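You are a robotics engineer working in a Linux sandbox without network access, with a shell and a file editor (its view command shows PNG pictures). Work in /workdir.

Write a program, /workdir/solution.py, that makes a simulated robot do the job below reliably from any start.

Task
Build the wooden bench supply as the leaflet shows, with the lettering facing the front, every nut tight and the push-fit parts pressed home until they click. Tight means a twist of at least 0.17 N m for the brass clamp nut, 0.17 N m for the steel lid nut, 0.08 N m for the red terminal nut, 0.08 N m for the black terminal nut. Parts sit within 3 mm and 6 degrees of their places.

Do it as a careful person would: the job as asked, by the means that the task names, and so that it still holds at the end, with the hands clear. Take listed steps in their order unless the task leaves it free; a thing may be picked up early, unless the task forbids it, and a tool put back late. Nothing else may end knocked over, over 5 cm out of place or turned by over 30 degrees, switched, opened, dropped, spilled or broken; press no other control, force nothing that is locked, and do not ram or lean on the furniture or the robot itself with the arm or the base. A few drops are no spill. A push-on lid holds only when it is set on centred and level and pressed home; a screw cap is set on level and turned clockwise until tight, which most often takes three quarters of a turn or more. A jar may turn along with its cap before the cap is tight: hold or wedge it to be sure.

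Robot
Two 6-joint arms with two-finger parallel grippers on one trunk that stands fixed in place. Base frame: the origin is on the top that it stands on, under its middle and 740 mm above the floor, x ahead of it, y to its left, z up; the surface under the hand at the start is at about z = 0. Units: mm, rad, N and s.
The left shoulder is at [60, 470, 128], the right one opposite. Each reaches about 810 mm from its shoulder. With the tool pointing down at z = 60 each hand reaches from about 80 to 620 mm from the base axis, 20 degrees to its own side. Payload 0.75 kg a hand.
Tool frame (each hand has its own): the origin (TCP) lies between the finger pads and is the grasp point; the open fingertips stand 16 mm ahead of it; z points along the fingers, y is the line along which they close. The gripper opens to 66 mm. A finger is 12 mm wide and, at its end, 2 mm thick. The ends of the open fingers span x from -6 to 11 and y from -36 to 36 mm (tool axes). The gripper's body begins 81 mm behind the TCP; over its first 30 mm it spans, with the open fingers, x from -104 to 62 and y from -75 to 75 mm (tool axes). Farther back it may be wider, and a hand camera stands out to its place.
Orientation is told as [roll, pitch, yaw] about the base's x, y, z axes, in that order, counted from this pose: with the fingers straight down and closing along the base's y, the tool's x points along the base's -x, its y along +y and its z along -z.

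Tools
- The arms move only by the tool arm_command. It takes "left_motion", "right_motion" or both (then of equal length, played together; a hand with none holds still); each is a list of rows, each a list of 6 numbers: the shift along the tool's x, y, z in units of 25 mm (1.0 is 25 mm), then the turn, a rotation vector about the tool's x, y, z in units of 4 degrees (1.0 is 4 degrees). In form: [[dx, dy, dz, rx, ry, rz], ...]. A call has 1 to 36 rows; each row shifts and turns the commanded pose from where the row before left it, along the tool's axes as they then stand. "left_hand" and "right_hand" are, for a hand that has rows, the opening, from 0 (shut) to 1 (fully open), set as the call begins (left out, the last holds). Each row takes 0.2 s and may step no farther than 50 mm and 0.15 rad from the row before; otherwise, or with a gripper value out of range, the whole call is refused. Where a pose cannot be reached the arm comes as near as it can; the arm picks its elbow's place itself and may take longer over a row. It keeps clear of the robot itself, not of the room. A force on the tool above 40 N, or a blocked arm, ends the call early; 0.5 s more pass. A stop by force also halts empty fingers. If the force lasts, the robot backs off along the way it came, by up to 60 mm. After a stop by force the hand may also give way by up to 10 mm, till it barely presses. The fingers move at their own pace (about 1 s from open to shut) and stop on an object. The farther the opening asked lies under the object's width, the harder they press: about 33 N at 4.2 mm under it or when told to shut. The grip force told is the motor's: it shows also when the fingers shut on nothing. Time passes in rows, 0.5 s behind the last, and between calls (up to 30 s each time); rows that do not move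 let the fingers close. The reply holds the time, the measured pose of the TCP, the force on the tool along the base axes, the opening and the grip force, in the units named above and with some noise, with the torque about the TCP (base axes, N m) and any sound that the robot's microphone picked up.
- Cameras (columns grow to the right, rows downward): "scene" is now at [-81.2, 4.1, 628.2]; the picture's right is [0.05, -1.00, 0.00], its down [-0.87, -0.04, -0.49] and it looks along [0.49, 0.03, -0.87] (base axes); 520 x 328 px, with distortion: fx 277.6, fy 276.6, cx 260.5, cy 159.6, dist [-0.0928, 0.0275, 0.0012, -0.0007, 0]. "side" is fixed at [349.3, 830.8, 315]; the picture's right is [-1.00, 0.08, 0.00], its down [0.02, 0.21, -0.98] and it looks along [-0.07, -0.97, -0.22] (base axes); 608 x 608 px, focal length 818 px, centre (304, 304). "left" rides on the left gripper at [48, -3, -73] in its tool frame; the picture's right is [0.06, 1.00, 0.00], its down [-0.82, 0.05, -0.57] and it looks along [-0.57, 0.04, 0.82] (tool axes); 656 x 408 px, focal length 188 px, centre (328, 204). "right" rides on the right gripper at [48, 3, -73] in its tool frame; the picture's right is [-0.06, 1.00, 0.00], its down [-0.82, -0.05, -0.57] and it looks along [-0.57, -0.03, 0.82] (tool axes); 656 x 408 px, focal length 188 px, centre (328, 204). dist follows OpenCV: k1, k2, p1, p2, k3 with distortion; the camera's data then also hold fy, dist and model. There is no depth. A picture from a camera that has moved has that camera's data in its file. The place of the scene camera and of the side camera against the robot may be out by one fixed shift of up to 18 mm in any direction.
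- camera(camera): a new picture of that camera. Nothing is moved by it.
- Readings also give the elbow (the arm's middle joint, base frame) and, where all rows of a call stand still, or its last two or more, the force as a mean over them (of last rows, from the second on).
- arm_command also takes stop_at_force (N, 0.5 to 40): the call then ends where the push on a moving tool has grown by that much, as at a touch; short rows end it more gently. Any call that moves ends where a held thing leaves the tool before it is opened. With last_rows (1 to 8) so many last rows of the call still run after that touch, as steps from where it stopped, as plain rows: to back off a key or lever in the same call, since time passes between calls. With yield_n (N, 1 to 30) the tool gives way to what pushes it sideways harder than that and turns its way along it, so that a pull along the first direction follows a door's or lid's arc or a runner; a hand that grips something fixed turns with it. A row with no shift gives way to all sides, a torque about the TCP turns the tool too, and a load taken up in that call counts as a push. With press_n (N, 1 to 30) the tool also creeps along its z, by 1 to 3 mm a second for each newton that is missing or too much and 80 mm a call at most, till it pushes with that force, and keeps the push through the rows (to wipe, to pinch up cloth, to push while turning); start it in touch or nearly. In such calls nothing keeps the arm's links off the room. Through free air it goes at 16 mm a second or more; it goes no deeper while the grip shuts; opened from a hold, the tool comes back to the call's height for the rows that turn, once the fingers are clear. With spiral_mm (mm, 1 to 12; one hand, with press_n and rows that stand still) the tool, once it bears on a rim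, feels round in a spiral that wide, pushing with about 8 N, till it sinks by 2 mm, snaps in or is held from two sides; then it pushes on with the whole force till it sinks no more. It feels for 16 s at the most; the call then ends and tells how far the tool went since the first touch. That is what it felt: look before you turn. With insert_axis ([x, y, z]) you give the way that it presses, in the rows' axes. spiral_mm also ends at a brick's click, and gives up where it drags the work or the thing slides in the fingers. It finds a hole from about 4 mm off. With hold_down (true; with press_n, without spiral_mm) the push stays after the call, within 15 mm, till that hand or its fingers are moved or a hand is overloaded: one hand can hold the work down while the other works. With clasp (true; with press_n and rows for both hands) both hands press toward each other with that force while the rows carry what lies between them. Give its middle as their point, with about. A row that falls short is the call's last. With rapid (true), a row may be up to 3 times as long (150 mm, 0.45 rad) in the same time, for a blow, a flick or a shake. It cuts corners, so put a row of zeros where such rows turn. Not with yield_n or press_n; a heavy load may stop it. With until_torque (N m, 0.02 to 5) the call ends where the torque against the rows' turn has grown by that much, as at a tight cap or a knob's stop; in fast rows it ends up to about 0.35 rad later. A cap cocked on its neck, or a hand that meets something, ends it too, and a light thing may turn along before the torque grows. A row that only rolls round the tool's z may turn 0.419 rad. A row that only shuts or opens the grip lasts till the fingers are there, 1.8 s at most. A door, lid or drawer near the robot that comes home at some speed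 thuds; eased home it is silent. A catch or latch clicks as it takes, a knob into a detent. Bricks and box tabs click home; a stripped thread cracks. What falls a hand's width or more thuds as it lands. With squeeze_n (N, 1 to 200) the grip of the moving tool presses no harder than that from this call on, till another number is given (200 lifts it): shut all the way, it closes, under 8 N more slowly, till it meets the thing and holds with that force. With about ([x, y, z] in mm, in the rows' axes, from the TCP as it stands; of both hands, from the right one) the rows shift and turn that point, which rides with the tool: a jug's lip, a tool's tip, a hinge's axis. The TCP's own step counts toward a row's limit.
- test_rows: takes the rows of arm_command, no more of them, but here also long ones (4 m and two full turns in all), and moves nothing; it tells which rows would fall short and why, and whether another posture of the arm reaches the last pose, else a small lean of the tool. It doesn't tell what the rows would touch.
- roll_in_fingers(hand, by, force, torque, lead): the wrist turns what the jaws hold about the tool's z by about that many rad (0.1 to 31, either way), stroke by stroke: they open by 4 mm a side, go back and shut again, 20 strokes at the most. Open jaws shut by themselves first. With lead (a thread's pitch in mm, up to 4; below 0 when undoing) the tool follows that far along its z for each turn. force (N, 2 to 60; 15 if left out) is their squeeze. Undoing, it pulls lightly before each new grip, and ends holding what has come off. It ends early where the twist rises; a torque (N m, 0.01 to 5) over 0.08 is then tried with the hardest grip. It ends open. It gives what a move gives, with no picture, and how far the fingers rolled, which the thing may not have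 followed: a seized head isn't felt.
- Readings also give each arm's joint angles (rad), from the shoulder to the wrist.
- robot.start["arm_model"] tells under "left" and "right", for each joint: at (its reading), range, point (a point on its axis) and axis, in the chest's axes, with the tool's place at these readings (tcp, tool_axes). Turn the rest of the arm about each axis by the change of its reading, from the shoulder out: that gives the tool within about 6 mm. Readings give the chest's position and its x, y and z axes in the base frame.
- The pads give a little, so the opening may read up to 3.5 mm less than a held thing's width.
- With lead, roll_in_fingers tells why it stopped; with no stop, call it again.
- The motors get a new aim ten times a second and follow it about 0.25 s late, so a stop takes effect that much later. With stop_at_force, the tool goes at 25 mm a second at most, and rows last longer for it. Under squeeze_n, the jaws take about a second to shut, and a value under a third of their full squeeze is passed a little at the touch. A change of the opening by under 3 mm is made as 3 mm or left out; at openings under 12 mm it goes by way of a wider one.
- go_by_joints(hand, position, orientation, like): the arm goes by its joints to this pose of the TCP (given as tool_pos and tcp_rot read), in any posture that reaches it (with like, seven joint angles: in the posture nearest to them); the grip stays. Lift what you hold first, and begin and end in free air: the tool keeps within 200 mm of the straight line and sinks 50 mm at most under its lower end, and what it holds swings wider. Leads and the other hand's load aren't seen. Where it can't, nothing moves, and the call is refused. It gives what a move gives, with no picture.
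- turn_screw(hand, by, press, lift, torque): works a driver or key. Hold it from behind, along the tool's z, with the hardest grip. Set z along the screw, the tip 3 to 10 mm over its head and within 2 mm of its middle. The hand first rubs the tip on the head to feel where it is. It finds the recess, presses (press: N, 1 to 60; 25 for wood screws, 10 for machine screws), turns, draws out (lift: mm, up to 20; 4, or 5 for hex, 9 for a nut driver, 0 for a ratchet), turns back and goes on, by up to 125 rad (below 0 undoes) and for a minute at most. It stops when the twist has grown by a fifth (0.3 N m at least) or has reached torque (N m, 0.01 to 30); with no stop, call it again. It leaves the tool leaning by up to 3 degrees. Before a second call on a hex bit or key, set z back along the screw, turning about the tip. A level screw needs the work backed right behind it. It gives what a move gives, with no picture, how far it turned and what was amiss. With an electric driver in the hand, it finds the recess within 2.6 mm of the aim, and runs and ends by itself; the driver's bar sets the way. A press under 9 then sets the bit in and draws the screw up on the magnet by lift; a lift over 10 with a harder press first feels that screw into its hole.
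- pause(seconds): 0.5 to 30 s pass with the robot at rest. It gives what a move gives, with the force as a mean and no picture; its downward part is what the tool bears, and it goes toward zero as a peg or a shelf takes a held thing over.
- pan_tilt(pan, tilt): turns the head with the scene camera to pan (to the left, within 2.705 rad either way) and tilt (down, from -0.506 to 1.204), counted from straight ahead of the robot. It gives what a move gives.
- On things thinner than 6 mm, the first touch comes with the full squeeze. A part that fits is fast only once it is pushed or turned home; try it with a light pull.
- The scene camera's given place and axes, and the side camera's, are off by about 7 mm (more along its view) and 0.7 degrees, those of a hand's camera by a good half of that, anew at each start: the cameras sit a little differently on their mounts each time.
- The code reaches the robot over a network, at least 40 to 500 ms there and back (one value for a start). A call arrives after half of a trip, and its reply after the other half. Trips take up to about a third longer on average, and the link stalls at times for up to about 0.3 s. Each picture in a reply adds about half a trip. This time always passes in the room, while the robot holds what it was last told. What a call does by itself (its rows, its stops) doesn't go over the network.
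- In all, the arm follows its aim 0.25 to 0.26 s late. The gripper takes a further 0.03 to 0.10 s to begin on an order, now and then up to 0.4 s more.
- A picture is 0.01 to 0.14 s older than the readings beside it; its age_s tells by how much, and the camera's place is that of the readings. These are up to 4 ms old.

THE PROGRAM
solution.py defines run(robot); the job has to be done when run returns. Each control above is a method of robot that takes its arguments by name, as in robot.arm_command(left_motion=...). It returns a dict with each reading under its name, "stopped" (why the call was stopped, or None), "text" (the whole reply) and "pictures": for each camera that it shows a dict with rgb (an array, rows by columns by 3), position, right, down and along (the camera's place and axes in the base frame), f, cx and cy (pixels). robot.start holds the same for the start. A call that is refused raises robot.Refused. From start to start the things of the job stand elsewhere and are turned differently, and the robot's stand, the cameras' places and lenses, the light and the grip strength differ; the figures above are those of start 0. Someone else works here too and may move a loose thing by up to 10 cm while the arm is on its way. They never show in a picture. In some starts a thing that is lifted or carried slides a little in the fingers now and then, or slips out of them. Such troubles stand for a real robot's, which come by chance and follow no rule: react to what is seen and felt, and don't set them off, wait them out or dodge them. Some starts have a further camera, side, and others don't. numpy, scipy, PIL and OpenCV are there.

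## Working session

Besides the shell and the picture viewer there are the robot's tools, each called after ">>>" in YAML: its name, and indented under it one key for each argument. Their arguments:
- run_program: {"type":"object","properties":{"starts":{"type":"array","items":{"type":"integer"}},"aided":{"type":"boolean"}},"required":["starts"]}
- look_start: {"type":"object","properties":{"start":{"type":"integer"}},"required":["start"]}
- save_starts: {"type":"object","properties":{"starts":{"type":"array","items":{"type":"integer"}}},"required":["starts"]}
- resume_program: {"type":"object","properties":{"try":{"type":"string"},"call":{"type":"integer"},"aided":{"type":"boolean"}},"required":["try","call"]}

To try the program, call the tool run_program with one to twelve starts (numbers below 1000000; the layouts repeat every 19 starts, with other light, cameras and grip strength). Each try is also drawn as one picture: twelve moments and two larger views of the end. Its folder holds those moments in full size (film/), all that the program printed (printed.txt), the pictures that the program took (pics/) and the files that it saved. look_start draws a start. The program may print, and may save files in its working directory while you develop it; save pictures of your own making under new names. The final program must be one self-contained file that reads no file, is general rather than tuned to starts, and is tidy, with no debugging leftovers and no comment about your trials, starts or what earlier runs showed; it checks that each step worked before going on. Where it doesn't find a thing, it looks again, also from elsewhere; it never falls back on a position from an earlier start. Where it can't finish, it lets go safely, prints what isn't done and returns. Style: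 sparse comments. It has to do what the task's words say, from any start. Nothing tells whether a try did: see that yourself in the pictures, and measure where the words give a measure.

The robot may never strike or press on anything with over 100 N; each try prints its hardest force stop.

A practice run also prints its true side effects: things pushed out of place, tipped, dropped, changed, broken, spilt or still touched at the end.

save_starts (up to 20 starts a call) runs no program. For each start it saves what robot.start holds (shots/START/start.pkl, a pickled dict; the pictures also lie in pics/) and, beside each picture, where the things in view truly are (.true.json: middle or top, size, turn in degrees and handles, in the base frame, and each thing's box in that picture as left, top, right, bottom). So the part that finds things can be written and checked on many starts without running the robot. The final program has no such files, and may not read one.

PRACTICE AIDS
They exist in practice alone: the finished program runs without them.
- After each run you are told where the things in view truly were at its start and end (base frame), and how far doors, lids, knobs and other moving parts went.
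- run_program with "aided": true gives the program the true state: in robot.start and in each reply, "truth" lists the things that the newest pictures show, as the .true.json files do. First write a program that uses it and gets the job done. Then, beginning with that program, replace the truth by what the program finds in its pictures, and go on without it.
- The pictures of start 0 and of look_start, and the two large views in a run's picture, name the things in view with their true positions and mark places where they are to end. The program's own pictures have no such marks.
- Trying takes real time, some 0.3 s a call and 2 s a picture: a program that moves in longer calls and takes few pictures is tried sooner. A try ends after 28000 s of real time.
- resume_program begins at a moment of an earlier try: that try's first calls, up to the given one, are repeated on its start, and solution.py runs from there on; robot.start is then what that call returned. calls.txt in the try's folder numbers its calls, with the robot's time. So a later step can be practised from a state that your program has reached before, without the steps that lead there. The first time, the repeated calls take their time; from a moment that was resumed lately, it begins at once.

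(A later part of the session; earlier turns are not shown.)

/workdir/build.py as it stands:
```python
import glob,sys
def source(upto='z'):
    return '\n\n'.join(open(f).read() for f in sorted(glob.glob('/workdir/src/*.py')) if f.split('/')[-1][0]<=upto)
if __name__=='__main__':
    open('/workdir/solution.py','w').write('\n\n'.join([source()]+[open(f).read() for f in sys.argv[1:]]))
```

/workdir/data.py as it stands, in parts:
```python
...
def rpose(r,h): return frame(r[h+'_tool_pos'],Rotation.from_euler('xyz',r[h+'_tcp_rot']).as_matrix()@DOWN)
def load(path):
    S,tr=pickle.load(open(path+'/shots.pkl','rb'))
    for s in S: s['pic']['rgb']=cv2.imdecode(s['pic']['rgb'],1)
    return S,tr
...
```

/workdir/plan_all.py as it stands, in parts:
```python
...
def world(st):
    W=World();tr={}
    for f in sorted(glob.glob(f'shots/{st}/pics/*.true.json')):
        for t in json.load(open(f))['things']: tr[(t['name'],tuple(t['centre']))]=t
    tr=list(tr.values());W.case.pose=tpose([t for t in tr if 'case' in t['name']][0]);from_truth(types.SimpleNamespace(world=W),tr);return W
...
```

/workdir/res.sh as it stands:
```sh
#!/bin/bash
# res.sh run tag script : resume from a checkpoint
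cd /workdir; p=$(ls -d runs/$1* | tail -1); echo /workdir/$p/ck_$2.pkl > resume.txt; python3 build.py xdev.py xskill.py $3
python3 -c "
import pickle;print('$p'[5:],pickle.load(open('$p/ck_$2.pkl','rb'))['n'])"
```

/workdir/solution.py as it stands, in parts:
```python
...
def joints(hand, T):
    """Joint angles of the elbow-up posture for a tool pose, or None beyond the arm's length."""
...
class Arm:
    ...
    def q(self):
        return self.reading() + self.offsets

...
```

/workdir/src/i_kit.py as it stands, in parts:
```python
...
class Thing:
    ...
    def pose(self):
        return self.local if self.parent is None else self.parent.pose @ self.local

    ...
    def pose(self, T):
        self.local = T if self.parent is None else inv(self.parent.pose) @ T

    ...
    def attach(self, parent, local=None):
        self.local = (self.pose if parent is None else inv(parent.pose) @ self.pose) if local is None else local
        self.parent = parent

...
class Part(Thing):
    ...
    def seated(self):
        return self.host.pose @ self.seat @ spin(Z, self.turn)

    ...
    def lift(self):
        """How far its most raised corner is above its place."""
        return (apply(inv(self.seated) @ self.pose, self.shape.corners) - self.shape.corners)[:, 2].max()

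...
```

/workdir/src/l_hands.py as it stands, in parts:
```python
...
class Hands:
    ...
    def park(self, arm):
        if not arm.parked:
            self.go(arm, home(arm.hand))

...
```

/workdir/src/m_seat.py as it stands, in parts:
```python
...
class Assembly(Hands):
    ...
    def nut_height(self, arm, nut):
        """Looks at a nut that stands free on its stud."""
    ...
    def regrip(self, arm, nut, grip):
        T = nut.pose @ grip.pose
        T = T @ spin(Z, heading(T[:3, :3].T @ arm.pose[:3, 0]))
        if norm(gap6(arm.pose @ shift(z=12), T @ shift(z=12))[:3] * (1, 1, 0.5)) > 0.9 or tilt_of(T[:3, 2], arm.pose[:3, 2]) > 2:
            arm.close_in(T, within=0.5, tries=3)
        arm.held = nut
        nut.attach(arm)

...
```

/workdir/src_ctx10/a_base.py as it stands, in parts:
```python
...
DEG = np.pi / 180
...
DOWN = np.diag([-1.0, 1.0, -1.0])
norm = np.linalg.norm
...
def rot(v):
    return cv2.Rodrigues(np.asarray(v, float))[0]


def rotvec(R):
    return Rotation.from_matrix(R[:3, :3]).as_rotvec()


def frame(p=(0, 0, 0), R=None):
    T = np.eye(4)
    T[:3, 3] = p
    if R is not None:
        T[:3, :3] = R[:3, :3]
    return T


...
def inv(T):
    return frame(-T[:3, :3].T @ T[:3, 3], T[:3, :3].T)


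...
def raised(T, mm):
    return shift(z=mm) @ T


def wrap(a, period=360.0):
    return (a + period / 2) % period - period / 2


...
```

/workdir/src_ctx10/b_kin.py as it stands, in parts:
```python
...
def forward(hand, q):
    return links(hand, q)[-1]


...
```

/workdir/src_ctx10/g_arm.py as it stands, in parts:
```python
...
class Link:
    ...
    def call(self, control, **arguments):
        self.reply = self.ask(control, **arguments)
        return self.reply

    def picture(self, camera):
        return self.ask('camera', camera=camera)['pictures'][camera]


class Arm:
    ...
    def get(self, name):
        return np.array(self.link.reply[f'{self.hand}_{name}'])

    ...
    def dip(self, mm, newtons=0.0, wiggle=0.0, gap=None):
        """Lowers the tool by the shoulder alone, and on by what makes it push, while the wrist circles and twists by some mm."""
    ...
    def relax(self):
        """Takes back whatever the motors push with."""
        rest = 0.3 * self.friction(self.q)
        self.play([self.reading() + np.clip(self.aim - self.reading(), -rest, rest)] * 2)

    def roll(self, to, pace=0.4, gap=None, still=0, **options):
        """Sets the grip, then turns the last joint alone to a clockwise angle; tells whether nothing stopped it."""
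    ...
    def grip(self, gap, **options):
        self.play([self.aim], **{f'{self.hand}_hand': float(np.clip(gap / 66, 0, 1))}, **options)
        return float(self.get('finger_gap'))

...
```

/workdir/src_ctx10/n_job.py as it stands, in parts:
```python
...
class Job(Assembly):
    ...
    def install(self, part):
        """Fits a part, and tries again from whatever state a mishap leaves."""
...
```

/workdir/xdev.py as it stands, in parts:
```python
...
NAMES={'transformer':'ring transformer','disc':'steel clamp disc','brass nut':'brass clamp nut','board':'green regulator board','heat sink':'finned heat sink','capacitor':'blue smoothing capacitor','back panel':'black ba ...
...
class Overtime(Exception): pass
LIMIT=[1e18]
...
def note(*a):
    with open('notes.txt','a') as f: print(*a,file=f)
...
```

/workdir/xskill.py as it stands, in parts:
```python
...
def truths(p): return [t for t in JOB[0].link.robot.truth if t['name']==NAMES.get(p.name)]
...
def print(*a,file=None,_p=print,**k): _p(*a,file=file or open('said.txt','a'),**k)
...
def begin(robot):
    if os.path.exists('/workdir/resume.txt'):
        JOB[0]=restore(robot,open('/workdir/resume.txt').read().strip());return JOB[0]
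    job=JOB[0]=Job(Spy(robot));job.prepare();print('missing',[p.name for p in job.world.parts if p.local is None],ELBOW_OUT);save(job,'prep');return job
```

```bash
cd /workdir && cat > e11.py <<'E'
def rows_to(arm,poses):
    P=[forward(arm.hand,arm.aim),*poses];D=[inv(A)@B for A,B in zip(P,P[1:])]
    return [[*(d[:3,3]/25),*(rotvec(d)/(4*DEG))] for d in D]
def basemap(job):
    arm=job.arms[1];out=[];job.park(arm)
    for az,lean_,side,yaw,z in itertools.product((50,90),(-35,-15,0,15,35),(0,),(0,45,90,-45,-90),(16,40)):
        o=rot(Z*az*DEG)@X;R=rot(np.cross(Z,o)*lean_*DEG)@rot(Z*(az+yaw)*DEG)@DOWN
        P=[frame(np.r_[60,-470,z]+o*r,R) for r in(260,100)]
        try: r=job.link.robot.r.test_rows(right_motion=np.array(rows_to(arm,[raised(P[0],100),*P])).tolist())
        except Exception as e: r=dict(text=str(e))
        print(az,lean_,yaw,z,r['text'].replace('\n',' | ')[:300],file=open('base.txt','a'))
def yaw_now(job,arm,nut):
    job.link.picture(arm.hand);U=truths(nut);c=[t for t in job.link.robot.truth if t['name']==NAMES['case']]
    if not U: return None
    t=min(U,key=lambda t:norm(np.array(t['centre'])-nut.seated[:3,3]));return round(wrap(t['yaw']-c[0]['yaw']))
def tighten(job,arm,nut,drag):
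    note('drag',drag,arm.drags)
    def rep(tag):
        tw=[arm.twist];F=arm.get('ft_force')
        for _ in range(2): job.link.call('pause',seconds=.5);tw.append(arm.twist)
        print(tag,'%.2f'%arm.rolled,'tw %.2f'%np.mean(tw),'y',yaw_now(job,arm,nut),'d%.1f'%norm((arm.pose[:3,3]-P0[0][:3,3])[:2]),F.round().astype(int),end='; ',file=open('tq.txt','a'))
    P0=[arm.pose]
    def fresh(tag,roll,push=0):
        nut.attach(nut.host,nut.seat);arm.held=None;arm.relax();arm.roll(roll,gap=arm.hold.width+8);job.nut_height(arm,nut);job.regrip(arm,nut,arm.hold);arm.held=None;nut.attach(nut.host,nut.seat)
        arm.dip(0.5,push,gap=0) if push else (arm.grip(0),arm.relax())
        P0[0]=arm.pose;print('\n'+tag,end=' ',file=open('tq.txt','a'));rep('0')
    def steps(step,n):
        aim=arm.rolled
        for k in range(n):
            aim+=step;arm.roll(aim,abs(step),still=2);rep('')
            if norm((arm.pose[:3,3]-P0[0][:3,3])[:2])>3.5: break
    fresh('undo',0);steps(-.06,8)
    steps(.06,18)
    fresh('undo',0);steps(-.04,12)
    for roll in(0,-2.6):
        fresh('quick',roll);steps(.3,3)
        fresh('quick',roll);steps(.3,1)
        fresh('slow',roll);steps(.04,8)
        fresh('slow pushed',roll,6);steps(.04,8)
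        fresh('undo',0);steps(-.04,10)
    raise Overtime()
Job.tighten=tighten
def run(robot):
    job=begin(robot);LIMIT[0]=time.time()+1500
    try: job.install(next(p for p in job.world.parts if not p.done))
    except Overtime: pass
    LIMIT[0]=1e18
    for a in job.arms: a.held=None;a.relax();a.grip(40)
    for a in job.arms: a.lift(40)
    basemap(job)
E
./res.sh 038_start114 held9 e11.py
```

```text
038_start114 628
```

>>> resume_program:
  try: "038_start114"
  call: 628
  aided: true

```text
start 114: the program ran to its end; ended at 1925 s after 633 calls; force stops 0; side effects: none; picture: runs/039_start114/film.png
truly, at the start (base frame, mm): plywood supply case middle [278.0, -5.0, 46.0], turned -94.0 degrees; ring transformer middle [138.0, 317.0, 15.0], turned -79.0 degrees; steel clamp disc middle [223.0, 221.0, 18.0], turned -90.0 degrees; green regulator board middle [450.0, 2.0, 17.0], turned 12.0 degrees; cream front panel middle [433.0, 193.0, 36.0], turned -90.0 degrees; black back panel middle [478.0, 193.0, 36.0], turned -90.0 degrees; plywood supply lid middle [360.0, -185.0, 17.0], turned -91.0 degrees; brass clamp nut middle [314.0, 103.0, 8.0], turned -92.0 degrees; blue smoothing capacitor middle [403.0, 278.0, 11.0], turned 75.0 degrees; finned heat sink middle [303.0, 274.0, 9.0], turned -49.0 degrees; steel lid nut middle [459.0, 71.0, 8.0], turned -81.0 degrees; steel lid nut middle [416.0, -30.0, 8.0], turned -125.0 degrees; black panel voltmeter middle [363.0, -355.0, 12.0], turned -114.0 degrees; red rocker switch middle [273.0, -322.0, 8.0], turned 151.0 degrees; blue charging outlet middle [154.0, -74.0, 8.0], turned -159.0 degrees; white voltage knob middle [150.0, -363.0, 9.0], turned 122.0 degrees
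truly, at the end (base frame, mm): plywood supply case middle [283.0, -5.0, 46.0], turned -96.0 degrees; ring transformer middle [325.0, -10.0, 28.0], turned -85.0 degrees; steel clamp disc middle [325.0, -10.0, 45.0], turned -103.0 degrees; green regulator board middle [247.0, -1.0, 28.0], turned -96.0 degrees; cream front panel middle [205.0, 4.0, 42.0], turned -96.0 degrees; black back panel middle [362.0, -13.0, 42.0], turned -96.0 degrees; plywood supply lid middle [283.0, -4.0, 89.0], turned -97.0 degrees; brass clamp nut middle [325.0, -9.0, 55.0], turned 83.0 degrees; blue smoothing capacitor middle [250.0, 21.0, 35.0], turned -97.0 degrees; finned heat sink middle [245.0, -25.0, 35.0], turned -97.0 degrees; steel lid nut middle [351.0, 42.0, 86.0], turned 23.0 degrees; steel lid nut middle [416.0, -30.0, 8.0], turned -125.0 degrees; black panel voltmeter middle [363.0, -355.0, 12.0], turned -114.0 degrees; red rocker switch middle [273.0, -322.0, 8.0], turned 151.0 degrees; blue charging outlet middle [154.0, -74.0, 8.0], turned -159.0 degrees; white voltage knob middle [150.0, -363.0, 9.0], turned 122.0 degrees
```

```bash
cd /workdir; cd runs/039_start114; ls | tr '\n' ' '; grep drag notes.txt; cat tq.txt | sed 's/  */ /g; s/\[ /[/g'; echo; head -4 base.txt; wc -l base.txt
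```

```text
base.txt calls.txt ck_held9.pkl film film.png k log.txt notes.txt o pics printed.txt rec.pkl solution.py tq.txt drag 0.08997628512627917 [np.float64(0.09114939068472912), np.float64(0.06905870324714018), np.float64(0.07841288509591333), np.float64(0.12110968645337504), np.float64(0.0968810578023988), np.float64(0.08880317956782922), np.float64(0.06789887644830542), np.float64(0.10420522217268198), np.float64(0.07761196353121301), np.float64(0.11659355139030082)]

undo 0 -0.01 tw 0.01 y 153 d0.0 [5 -6 3]; -0.06 tw -0.07 y 155 d0.1 [1 0 1]; -0.13 tw -0.09 y 158 d1.3 [-2 2 1]; -0.19 tw -0.09 y 161 d1.3 [0 1 -1]; -0.24 tw -0.06 y 164 d1.2 [-2 4 0]; -0.30 tw -0.06 y 168 d1.3 [0 0 0]; -0.36 tw -0.06 y 171 d1.3 [0 1 -1]; -0.43 tw -0.10 y 174 d1.3 [-1 2 0]; -0.48 tw -0.06 y 177 d1.3 [0 1 1]; -0.43 tw 0.09 y 174 d1.5 [1 0 1]; -0.37 tw 0.09 y 171 d1.4 [2 -3 0]; -0.31 tw 0.09 y 168 d1.4 [-1 1 0]; -0.25 tw 0.09 y 164 d1.4 [4 -5 2]; -0.19 tw 0.09 y 161 d1.4 [-4 4 -1]; -0.13 tw 0.12 y 157 d1.3 [1 -2 0]; -0.07 tw 0.14 y 154 d1.4 [-3 2 0]; -0.01 tw 0.16 y 150 d1.3 [-1 1 -1]; 0.05 tw 0.10 y 147 d1.3 [1 -3 1]; 0.11 tw 0.16 y 144 d1.4 [-5 6 0]; 0.17 tw 0.16 y 140 d1.4 [1 0 -1]; 0.22 tw 0.19 y 138 d1.3 [0 0 -1]; 0.30 tw 0.19 y 134 d1.3 [-1 1 1]; 0.35 tw 0.20 y 133 d1.5 [-3 3 0]; 0.41 tw 0.23 y 131 d1.6 [-1 1 0]; 0.47 tw 0.22 y 129 d1.7 [0 -2 1]; 0.53 tw 0.26 y 129 d1.6 [3 -3 4]; 0.59 tw 0.09 y 129 d2.7 [-5 7 0]; 
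undo 0 0.01 tw -0.02 y 129 d0.0 [0 2 0]; -0.03 tw -0.15 y 129 d0.0 [1 0 0]; -0.07 tw -0.12 y 129 d0.2 [-2 3 0]; -0.10 tw -0.10 y 130 d0.9 [-3 5 0]; -0.14 tw -0.11 y 130 d0.8 [0 1 0]; -0.19 tw -0.06 y 130 d1.2 [-3 6 1]; -0.22 tw -0.08 y 130 d0.9 [1 0 0]; -0.27 tw 0.01 y 129 d0.8 [-2 3 0]; -0.30 tw -0.14 y 130 d0.7 [3 -2 0]; -0.34 tw -0.17 y 130 d1.1 [-2 4 0]; -0.38 tw -0.19 y 131 d1.0 [3 -4 0]; -0.42 tw -0.17 y 134 d1.0 [4 -3 2]; -0.46 tw -0.16 y 136 d1.8 [-3 6 0]; 
quick 0 -0.01 tw -0.01 y 136 d0.0 [-2 3 -4]; 0.28 tw 0.15 y 133 d0.8 [0 -1 -2]; 0.58 tw 0.23 y 125 d0.4 [0 0 -1]; 0.88 tw 0.09 y 125 d1.2 [2 -4 0]; 
quick 0 0.02 tw 0.03 y 125 d0.0 [-3 5 -4]; 0.31 tw 0.01 y 125 d0.1 [0 0 0]; 
slow 0 0.00 tw -0.07 y 125 d0.0 [-1 0 1]; 0.03 tw 0.21 y 125 d0.2 [-4 4 0]; 0.07 tw 0.19 y 125 d0.0 [-1 -1 0]; 0.12 tw 0.18 y 125 d0.4 [-4 5 -6]; 0.16 tw 0.17 y 125 d0.0 [0 -2 1]; 0.20 tw 0.16 y 125 d0.0 [0 -1 0]; 0.24 tw 0.13 y 125 d0.1 [-3 2 -1]; 0.28 tw 0.08 y 125 d0.4 [-5 6 -4]; 0.32 tw -0.05 y 125 d0.5 [0 0 0]; 
slow pushed 0 0.02 tw -0.07 y 125 d0.1 [-2 3 10]; 0.05 tw 0.17 y 125 d0.2 [-1 -2 12]; 0.08 tw 0.15 y 125 d0.5 [0 -1 12]; 0.12 tw 0.14 y 125 d0.6 [-2 1 8]; 0.16 tw 0.16 y 125 d0.8 [-3 1 8]; 0.20 tw 0.13 y 125 d0.9 [-2 2 9]; 0.25 tw 0.03 y 125 d1.0 [1 -1 12]; 0.28 tw 0.04 y 125 d1.3 [-1 -1 10]; 0.33 tw 0.02 y 125 d1.6 [1 -2 9]; 
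undo 0 0.02 tw 0.09 y 125 d0.0 [-2 1 1]; -0.01 tw -0.14 y 125 d0.2 [1 -2 0]; -0.04 tw -0.13 y 125 d0.6 [2 -4 1]; -0.10 tw -0.08 y 125 d0.1 [-3 5 -4]; -0.13 tw -0.11 y 125 d0.5 [1 -2 0]; -0.17 tw -0.02 y 125 d0.4 [0 -3 0]; -0.21 tw -0.05 y 125 d0.1 [-3 6 -3]; -0.25 tw -0.16 y 126 d0.4 [1 -2 2]; -0.29 tw -0.22 y 126 d0.4 [2 -2 2]; -0.33 tw -0.20 y 127 d0.1 [0 0 1]; -0.37 tw -0.22 y 129 d0.1 [1 -1 0]; 
quick 0 -2.58 tw 0.09 y 129 d0.0 [-4 4 -5]; -2.28 tw 0.09 y 129 d0.5 [0 0 0]; -1.99 tw 0.26 y 124 d0.6 [-1 0 0]; -1.68 tw 0.08 y 123 d3.7 [-1 -1 -1]; 
quick 0 -2.58 tw 0.06 y 123 d0.0 [-3 4 -4]; -2.29 tw 0.17 y 123 d0.5 [2 -2 1]; 
slow 0 -2.59 tw 0.02 y 123 d0.0 [-1 1 0]; -2.56 tw 0.23 y 123 d0.2 [2 -5 4]; -2.52 tw 0.24 y 122 d0.0 [-2 4 0]; -2.48 tw 0.22 y 122 d0.2 [-1 -2 1]; -2.45 tw 0.23 y 121 d0.5 [-1 0 1]; -2.40 tw 0.19 y 121 d0.5 [4 -5 5]; -2.36 tw 0.21 y 121 d0.3 [2 -3 2]; -2.32 tw 0.19 y 121 d0.4 [0 0 -1]; -2.28 tw 0.14 y 121 d0.5 [4 -6 4]; 
slow pushed 0 -2.59 tw 0.01 y 121 d0.1 [-5 7 7]; -2.56 tw 0.23 y 120 d0.4 [-5 7 8]; -2.52 tw 0.23 y 120 d0.6 [-6 7 9]; -2.48 tw 0.22 y 119 d1.0 [-2 1 10]; -2.44 tw 0.17 y 119 d1.4 [-6 7 6]; -2.40 tw 0.21 y 119 d1.7 [-4 4 9]; -2.37 tw 0.19 y 119 d2.0 [0 -2 12]; 
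50 -35 0 16 right hand would fall short: row 3 (row 3: the arm would meet the robot's body; short by 113.0 mm and 0.0 rad; no clear posture reaches the last pose from here)
50 -35 0 40 right hand would fall short: row 3 (row 3: the arm would meet the robot's body; short by 113.0 mm and 0.0 rad; no clear posture reaches the last pose from here)
50 -35 45 16 right hand would fall short: row 3 (row 3: the arm would meet the robot's body; short by 104.0 mm and 0.0 rad; no clear posture reaches the last pose from here)
50 -35 45 40 right hand would fall short: row 3 (row 3: the arm would meet the robot's body; short by 98.0 mm and 0.0 rad; no clear posture reaches the last pose from here)
100 base.txt
```

```bash
cd /workdir && ls -l --time-style=full-iso runs/039_start114/{solution.py,ck_held9.pkl,tq.txt,base.txt,film.png} | cut -c30-; cat > t.py <<'E'
from data import *
f=open('runs/039_start114/rec.pkl','rb');R=[]
while 1:
    try: R.append(pickle.load(f))
    except EOFError: break
h='left';rows=[]
for i,(n,k,a,r) in enumerate(R[:-2]):
    if k=='arm_command' and R[i+1][1]=='pause' and R[i+2][1]=='pause':
        tw=[-np.array(x[3][h+'_wrist_torque'])@rpose(x[3],h)[:3,2] for x in R[i:i+3]];q=[-joints(h,rpose(x[3],h))[5] for x in R[i:i+3]]
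        rows.append([*tw,q[0],1000*(q[1]-q[0]),1000*(q[2]-q[0]),r[h+'_finger_gap'],R[i+2][3]['time_s']-r['time_s']])
A=np.array(rows);m=A[:,:3].mean(1)
for lo,hi in((-.3,-.13),(-.13,-.04),(.05,.12),(.12,.18),(.18,.4)):
    k=(m>lo)&(m<hi);print(lo,hi,k.sum(),A[k].mean(0).round(3),(A[k,:3]-m[k,None]).std().round(3))
print(A[44:72,[3,0,1,2,6]])
E
python3 t.py; awk '{s=0; if (match($0,/short by [0-9.]+/)) s=substr($0,RSTART+9,RLENGTH-9)+0; r=(match($0,/row [12]/))?"*":""; k=$1" "$2; v[k]=v[k] sprintf(" %s/%s:%d%s",$3,$4,100+s,r)} END{for(k in v) print k,v[k]}' runs/039_start114/base.txt | sort -k1,1n -k2,2n
```

```text
275 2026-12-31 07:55:16.639123807 +0000 runs/039_start114/base.txt
035 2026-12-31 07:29:40.165990014 +0000 runs/039_start114/ck_held9.pkl
260 1970-01-01 00:00:00.000000000 +0000 runs/039_start114/film.png
131 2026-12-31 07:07:19.761851396 +0000 runs/039_start114/solution.py
744 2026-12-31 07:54:30.517025221 +0000 runs/039_start114/tq.txt
-0.3 -0.13 11 [-0.24 -0.16 -0.13 -0.28 -3.19 -4.04 20.16  2.5 ] 0.049
-0.13 -0.04 20 [-0.1  -0.07 -0.07 -0.15 -1.41 -1.66 20.34  2.48] 0.018
0.05 0.12 15 [ 0.12  0.08  0.07 -0.6   0.83  1.16 20.28  2.5 ] 0.031
0.12 0.18 18 [ 0.18  0.15  0.14 -0.42  1.03  1.57 20.63  2.48] 0.028
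0.18 0.4 22 [ 0.27  0.2   0.18 -1.3   2.2   3.23 20.6   2.48] 0.044
[[ 0.02  0.03  0.02  0.02 20.8 ]
 [ 0.31  0.07 -0.02 -0.02 20.2 ]
 [ 0.   -0.08 -0.06 -0.08 20.8 ]
 [ 0.03  0.28  0.19  0.18 21.  ]
 [ 0.07  0.25  0.16  0.17 21.  ]
 [ 0.11  0.2   0.16  0.18 21.  ]
 [ 0.16  0.2   0.13  0.17 20.8 ]
 [ 0.2   0.16  0.16  0.15 20.8 ]
 [ 0.24  0.11  0.15  0.13 20.5 ]
 [ 0.28  0.12  0.08  0.06 20.5 ]
 [ 0.32 -0.07 -0.04 -0.04 20.2 ]
 [ 0.02 -0.04 -0.09 -0.07 20.8 ]
 [ 0.04  0.22  0.17  0.13 21.  ]
 [ 0.08  0.18  0.16  0.12 21.  ]
 [ 0.12  0.17  0.13  0.1  20.8 ]
 [ 0.16  0.2   0.16  0.13 20.8 ]
 [ 0.2   0.14  0.13  0.12 20.8 ]
 [ 0.25  0.05 -0.    0.06 20.5 ]
 [ 0.28  0.01  0.05  0.06 20.5 ]
 [ 0.33  0.03  0.03 -0.01 20.2 ]
 [ 0.02  0.09  0.09  0.08 20.8 ]
 [-0.01 -0.15 -0.15 -0.13 20.8 ]
 [-0.04 -0.16 -0.11 -0.12 20.8 ]
 [-0.09 -0.1  -0.07 -0.06 20.5 ]
 [-0.13 -0.12 -0.11 -0.11 20.5 ]
 [-0.17 -0.06 -0.   -0.01 20.2 ]
 [-0.21 -0.09 -0.04 -0.04 20.  ]
 [-0.25 -0.22 -0.16 -0.12 20.  ]]
50 -35  0/16:213 0/40:213 45/16:204 45/40:198 90/16:232 90/40:233 -45/16:215 -45/40:213 -90/16:230 -90/40:231
50 -15  0/16:194 0/40:152 45/16:177 45/40:172 90/16:207 90/40:171 -45/16:189 -45/40:176 -90/16:208 -90/40:173
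50 0  0/16:138 0/40:134 45/16:159 45/40:154 90/16:160 90/40:158 -45/16:163 -45/40:161 -90/16:160 -90/40:157
50 15  0/16:125 0/40:123 45/16:147 45/40:139 90/16:145 90/40:145 -45/16:150 -45/40:145 -90/16:146 -90/40:146
50 35  0/16:116 0/40:129 45/16:132 45/40:137 90/16:137 90/40:141 -45/16:136 -45/40:141 -90/16:134 -90/40:138
90 -35  0/16:205 0/40:205 45/16:109* 45/40:215 90/16:229 90/40:229 -45/16:204 -45/40:204 -90/16:228 -90/40:228
90 -15  0/16:188 0/40:147 45/16:193 45/40:174 90/16:206 90/40:173 -45/16:181 -45/40:165 -90/16:206 -90/40:172
90 0  0/16:159 0/40:134 45/16:163 45/40:162 90/16:157 90/40:156 -45/16:152 -45/40:152 -90/16:185 -90/40:156
90 15  0/16:122 0/40:121 45/16:147 45/40:144 90/16:145 90/40:145 -45/16:137 -45/40:131 -90/16:144 -90/40:144
90 35  0/16:112 0/40:124 45/16:133 45/40:137 90/16:133 90/40:136 -45/16:123 -45/40:128 -90/16:131 -90/40:136
```

```bash
cd /workdir; ls; wc -l src/*; cat resume.txt; cat build.py
```

```text
__pycache__
an1.py
an2.py
an3.py
ba0.py
build.py
cal.py
cal0.py
cols.py
cols2.py
dall.sh
data.py
det.py
dev.py
e1.py
e10.py
e11.py
e2.py
e3.py
e4.py
e5.py
e6.py
e7.py
e8.py
e9.py
ed.py
fing0.py
fing1.py
fitall.py
fitcase.py
fitcase2.py
geo.py
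jl.py
lint.py
m_old.txt
mont.py
nt.sh
off.py
pall.sh
pics
plan_all.py
plot.py
rd.py
rd2.py
rec.py
res.sh
resume.txt
runs
shots
show.py
sk.py
solution.py
src
src_ctx10
src_ctx5
src_ctx6
src_ctx7
src_ctx8
src_ctx9
src_old
start0
t.py
t2.py
tools_truth.py
tq.py
tq2.py
tq3.py
tq4.py
tq5.py
up.py
v
xdev.py
xlib.py
xskill.py
    82 src/a_base.py
    87 src/b_kin.py
   110 src/c_shape.py
   196 src/d_view.py
   152 src/e_models.py
   146 src/f_find.py
   237 src/g_arm.py
   113 src/h_calib.py
   147 src/i_kit.py
   120 src/j_world.py
   116 src/j_zfind.py
   270 src/k_plan.py
   330 src/l_hands.py
   229 src/m_seat.py
   110 src/n_job.py
  2445 total
/workdir/runs/038_start114/ck_held9.pkl
import glob,sys
def source(upto='z'):
    return '\n\n'.join(open(f).read() for f in sorted(glob.glob('/workdir/src/*.py')) if f.split('/')[-1][0]<=upto)
if __name__=='__main__':
    open('/workdir/solution.py','w').write('\n\n'.join([source()]+[open(f).read() for f in sys.argv[1:]]))
```

```bash
cd /workdir; cat src/m_seat.py
```

```text
# ---------------------------------------------------------------- seating and fixing parts

PROBES = [(0, 0), (0, 0), *circle(0, 0, 1.4, 6), (0, 0), *circle(0, 0, 2.6, 9)]
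EFFORTS = [(2, 0), (4, 0), (5, 1.2), (8, 2), (11, 2)]
PITCH, STROKES = 1.0, 26


class Assembly(Hands):
    """Bringing a held part onto its seat and fixing it there."""

    def observe(self, arm):
        view = arm.look()
        self.check_hold(arm, view, pushed=True)
        self.track(arm.held.host, [view], 1.5, search=False)
        if arm.held.thin:
            self.watch(arm)

    def watch(self, arm):
        """Has the other hand see from the side how a panel hangs over the case."""
        part, case, watcher = arm.held, self.world.case, self.other(arm)
        if watcher.parked:
            post = self.planner.lookout(watcher, arm)
            if not post:
                return
            watcher.grip(66)
            self.go(watcher, *post)
        view = watcher.look()
        view.hide([watcher.bulk[0], *arm.bulk])
        others = [*self.world.near(case.middle, 200, case, *self.world.members[0]), (part.shape, part.pose)]
        fit = Fit(self.world.work(), [view], case.pose, belief((3, 3, 2), (0.5, 0.5, 1)), others)
        if fit.score > 0.25:
            view.pose, view.tool = case.pose @ inv(fit.pose) @ view.pose, arm.pose
            self.check_hold(arm, view)

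    @staticmethod
    def seat_pose(arm):
        """The tool's pose at which the held part sits on its seat."""
        return arm.held.seated @ inv(arm.held.local)

    def present(self, arm):
        """Brings the held part over its seat, with a first look at the work from a safe height."""
        part = arm.held
        self.park(self.other(arm))
        part.turn, = self.planner.seating(arm, part, arm.hold)[1] or (part.turn,)
        rise, views = part.entry + 16, []
        safe = self.world.case.top - apply(part.seated, part.shape.corners)[:, 2].min()
        for height in (safe, rise) if safe > rise + 20 else (rise,):
            for view in self.look_beside(arm, self.seat_pose(arm), height):
                self.check_hold(arm, view)
                views.append(view)
            if views:
                self.track(self.world.case, views)
        views.append(self.look_down(arm, self.seat_pose(arm), rise))
        self.check_hold(arm, views[-1])
        self.track(part.host, views[-3 if part.name == 'lid' else -2:], search=len(views) == 1)
        if part.thin:
            self.watch(arm)

    def engage(self, arm):
        """Feels the held part into the mouth of its seat."""
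        part = self.link.awaited = arm.held
        deep = part.entry - part.lead
        arm.line(raised(self.seat_pose(arm), part.entry + 9), 4.0)
        for k, probe in enumerate(PROBES):
            arm.close_in(shift(*probe, part.entry) @ self.seat_pose(arm), part.local[:3, 3], 3.0, 0.6, 7)
            arm.dip(np.clip(part.height - max(deep, part.entry - 2.5), 1, 9), 2)
            for mm, newtons, wiggle in ((0.5, 2.5, 2.5), (2, 5, 0), (2, 6, 2))[:3 if k % 3 == 1 else 2]:
                if part.height > deep and not part.fast:
                    arm.dip(mm, newtons, wiggle)
            if part.height < max(part.entry - 1.5, part.inside + 1) or k % 3 == 0:
                self.observe(arm)
            if part.engaged and not part.entered and part.height < part.entry - 1.2:
                arm.dip(2, 8, 1.5)
                self.observe(arm)
            if part.entered:
                return
            arm.dip(-5)
        raise Trouble(f'the {part.name} would not go in')

    def lower(self, arm):
        """Takes an engaged part down its guide, and eases it on where it sticks."""
        part, stalls = arm.held, 0
        for _ in range(30):
            before = part.height
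            if before < part.drop + 1.0 or stalls == len(EFFORTS):
                return
            if before > part.drop + 7 and stalls < 2:
                arm.line(raised(self.seat_pose(arm), max(before - 8, part.drop + 4)), 3.0, free=False)
                stalls = 1
            else:
                arm.dip(min(before - part.drop, 6), *EFFORTS[stalls])
            stalls = 0 if before - part.height > 4 else stalls + 1
            if stalls == 3 and part.height > part.drop + 4:
                self.observe(arm)
                arm.line(raised(self.seat_pose(arm), part.height + 1), 3.0, free=False)

    @staticmethod
    def push(arm, part, travel, most):
        """Pushes harder and harder, until the part clicks, the fingers slide or the force is at its limit."""
        for newtons, wiggle in ((5, 0), (10, 0), (13, 1), (18, 0), (23, 0), (27, 0), (31, 0), (36, 0), (42, 0), (50, 0)):
            if part.fast or arm.get('ft_force')[2] > most or travel() < -2:
                break
            if not arm.dip(np.clip(travel(), 0, 2 if newtons > 5 else 8), newtons, wiggle):
                break

    def let_go(self, arm):
        part = arm.held
        self.release(arm, part.host)
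        part.pose = raised(part.seated, 0 if part.fast else max(part.height, 0))
        arm.lift(max(part.top - arm.pose[2, 3] + 24, 30))

    def press(self, part, most):
        """Presses a part down with the fingertips; returns the arm that did it."""
        options = [(g.cost + reach_cost(arm.hand, part.pose @ g.pose), arm, g) for arm in self.arms for g in press_grips(part)]
        plan = cheapest(options, lambda arm, g: self.planner.crowding(part, part.pose, g, g.width))[1]
        if not plan:
            raise Trouble(f'the {part.name} cannot be pressed')
        arm, grip = plan
        self.inspect(part, self.approach(arm, part, grip))
        arm.grip(grip.width)
        arm.line(raised(part.pose @ grip.pose, 8), 6.0)
        arm.close_in(part.pose @ grip.pose, within=0.8, tries=4)
        bottom = (part.seated @ grip.pose)[2, 3] - 3.5
        self.push(arm, part, lambda: max(arm.pose[2, 3] - bottom, 0), most)
        arm.relax()
        arm.lift(30)
        return arm

    def inspect(self, part, views):
        """Sees how a part lies on its seat."""
        case, covers = self.world.case, part.name == 'lid'
        if covers:
            seen = self.fit(part, views, belief((6, 6, 3), 3), part.pose, spans=(12, 6, 3)).pose
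            case.pose = shift(*seen[:2, 3], case.pose[2, 3]) @ spin(Z, heading(seen[:3, 0]))
        self.track(part.host, views, 2.0, search=not covers)
        prior = belief((1.5, 1.5, 3), (2, 2, 0.1 if part.turns is ANY_TURN else 2))
        guesses = [raised(part.seated, z) for z in {3, round(part.height), *range(0, int(part.entry), 6)}]
        fit = max((self.fit(part, views, prior, g, spans=(6, 3, 2)) for g in guesses), key=lambda f: f.score)
        part.pose = fit.pose
        if fit.score < 0.08 or not part.engaged:
            part.lose()
            raise Trouble(f'the {part.name} is not on its seat')
        return fit

    def seen_home(self, arm, part, mm, degrees):
        arm.grip(66)
        self.inspect(part, [arm.look(), *self.look_beside(arm, arm.pose, 0)])
        _, high, turned = part.misfit(part.pose)
        return high < mm and turned < degrees

    def secure(self, part):
        """Presses a part that was let go, until it is heard or seen to be home."""
        for most, mm in ((12 + 4 * part.thin, 2.0), (20 + 4 * part.thin, 2.6)) if part.way == 'set' else ((29, None), (37, 1.5)):
            arm = self.press(part, most)
            if part.fast or mm and self.seen_home(arm, part, mm, 4.5):
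                return
        raise Trouble(f'the {part.name} did not go home')

    def nut_height(self, arm, nut):
        """Looks at a nut that stands free on its stud."""
        view = arm.look()
        self.track(nut.host, [view], 2.0)
        guesses = [nut.pose, *(raised(nut.seated, z) for z in np.arange(0, nut.entry + 2, 2))]
        fits = [self.fit(nut, [view], belief((0.4, 0.4, 2.5), 0.3), g, spans=(4, 2)) for g in guesses]
        nut.pose = max(fits, key=lambda f: f.score - 0.005 * abs(nut.misfit(f.pose)[1] - nut.height)).pose
        height = nut.height
        nut.pose = raised(nut.seated, max(height, 0))
        return height

    def screw(self, arm, nut):
        """Runs an engaged nut down stroke by stroke, until it resists on its seat again and again."""
        height, grip, halted = nut.height, arm.hold, False
        askew = gap6(inv(grip.pose), nut.local)
        centred = norm(askew[:2]) < 1.3 and tilt_of(nut.pose[:3, 2], -arm.pose[:3, 2]) < 4
        for k in range(STROKES):
            start = arm.rolled
            try:
                if k > 2 and height > nut.drop - 0.8 and not halted:
                    arm.dip(0.5, 4, 1.5, gap=0)
                tight = centred and self.stroke(arm, nut, 0 if halted else height)
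            finally:
                height -= PITCH * (arm.rolled - start) / (2 * np.pi)
                nut.attach(nut.host, raised(nut.seat, max(height, 0)))
                arm.held = None
            halted, centred, nut.resisted = centred and arm.rolled < ROLL - 0.35, True, tight * (nut.resisted + 1)
            arm.relax()
            if tight:
                arm.grip(grip.width + 8)
                if nut.resisted > 1 and height < 2.6 or nut.resisted > 2 and height < 4:
                    return arm.lift(30)
            arm.roll(-ROLL, gap=grip.width + 8)
            height = self.nut_height(arm, nut)
            self.regrip(arm, nut, grip)
        raise Trouble(f'the {nut.name} did not come tight')

    def regrip(self, arm, nut, grip):
        T = nut.pose @ grip.pose
        T = T @ spin(Z, heading(T[:3, :3].T @ arm.pose[:3, 0]))
        if norm(gap6(arm.pose @ shift(z=12), T @ shift(z=12))[:3] * (1, 1, 0.5)) > 0.9 or tilt_of(T[:3, 2], arm.pose[:3, 2]) > 2:
            arm.close_in(T, within=0.5, tries=3)
        arm.held = nut
        nut.attach(arm)

    def stroke(self, arm, nut, height):
        """Turns a nut, slowly where it may meet its seat; tells whether it bore its torque with a margin."""
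        quick = min(arm.rolled + (height - 1.6) / PITCH * 2 * np.pi, ROLL)
        arm.dip(0.5, 5, gap=0)
        free = arm.roll(max(quick, arm.rolled + 0.1), 0.2, still=2, until_torque=0.12)
        if free and height > 2.1:
            arm.drags.append(arm.twist)
        drag = np.median(arm.drags or [0.11])
        while arm.rolled < ROLL - 0.35 and nut.misfit(nut.pose)[0] < 3:
            if (not free or arm.twist > drag + 0.07) and self.tighten(arm, nut, drag):
                return True
            free = arm.roll(min(arm.rolled + 1, ROLL), 0.06, until_torque=0.07)
        return False

    @staticmethod
    def tighten(arm, nut, drag):
        """Turns on in small steps while the twist beyond the wrist's own drag is short of the nut's torque."""
        arm.dip(0, 6)
        aim, most = arm.rolled + 0.02, 0.0
        for _ in range(5):
            aim += 0.04
            arm.roll(aim, 0.04, still=3)
            most = max(most, arm.twist - drag)
            if most > 1.2 * nut.torque + 0.05:
                break
        return most > nut.torque
```

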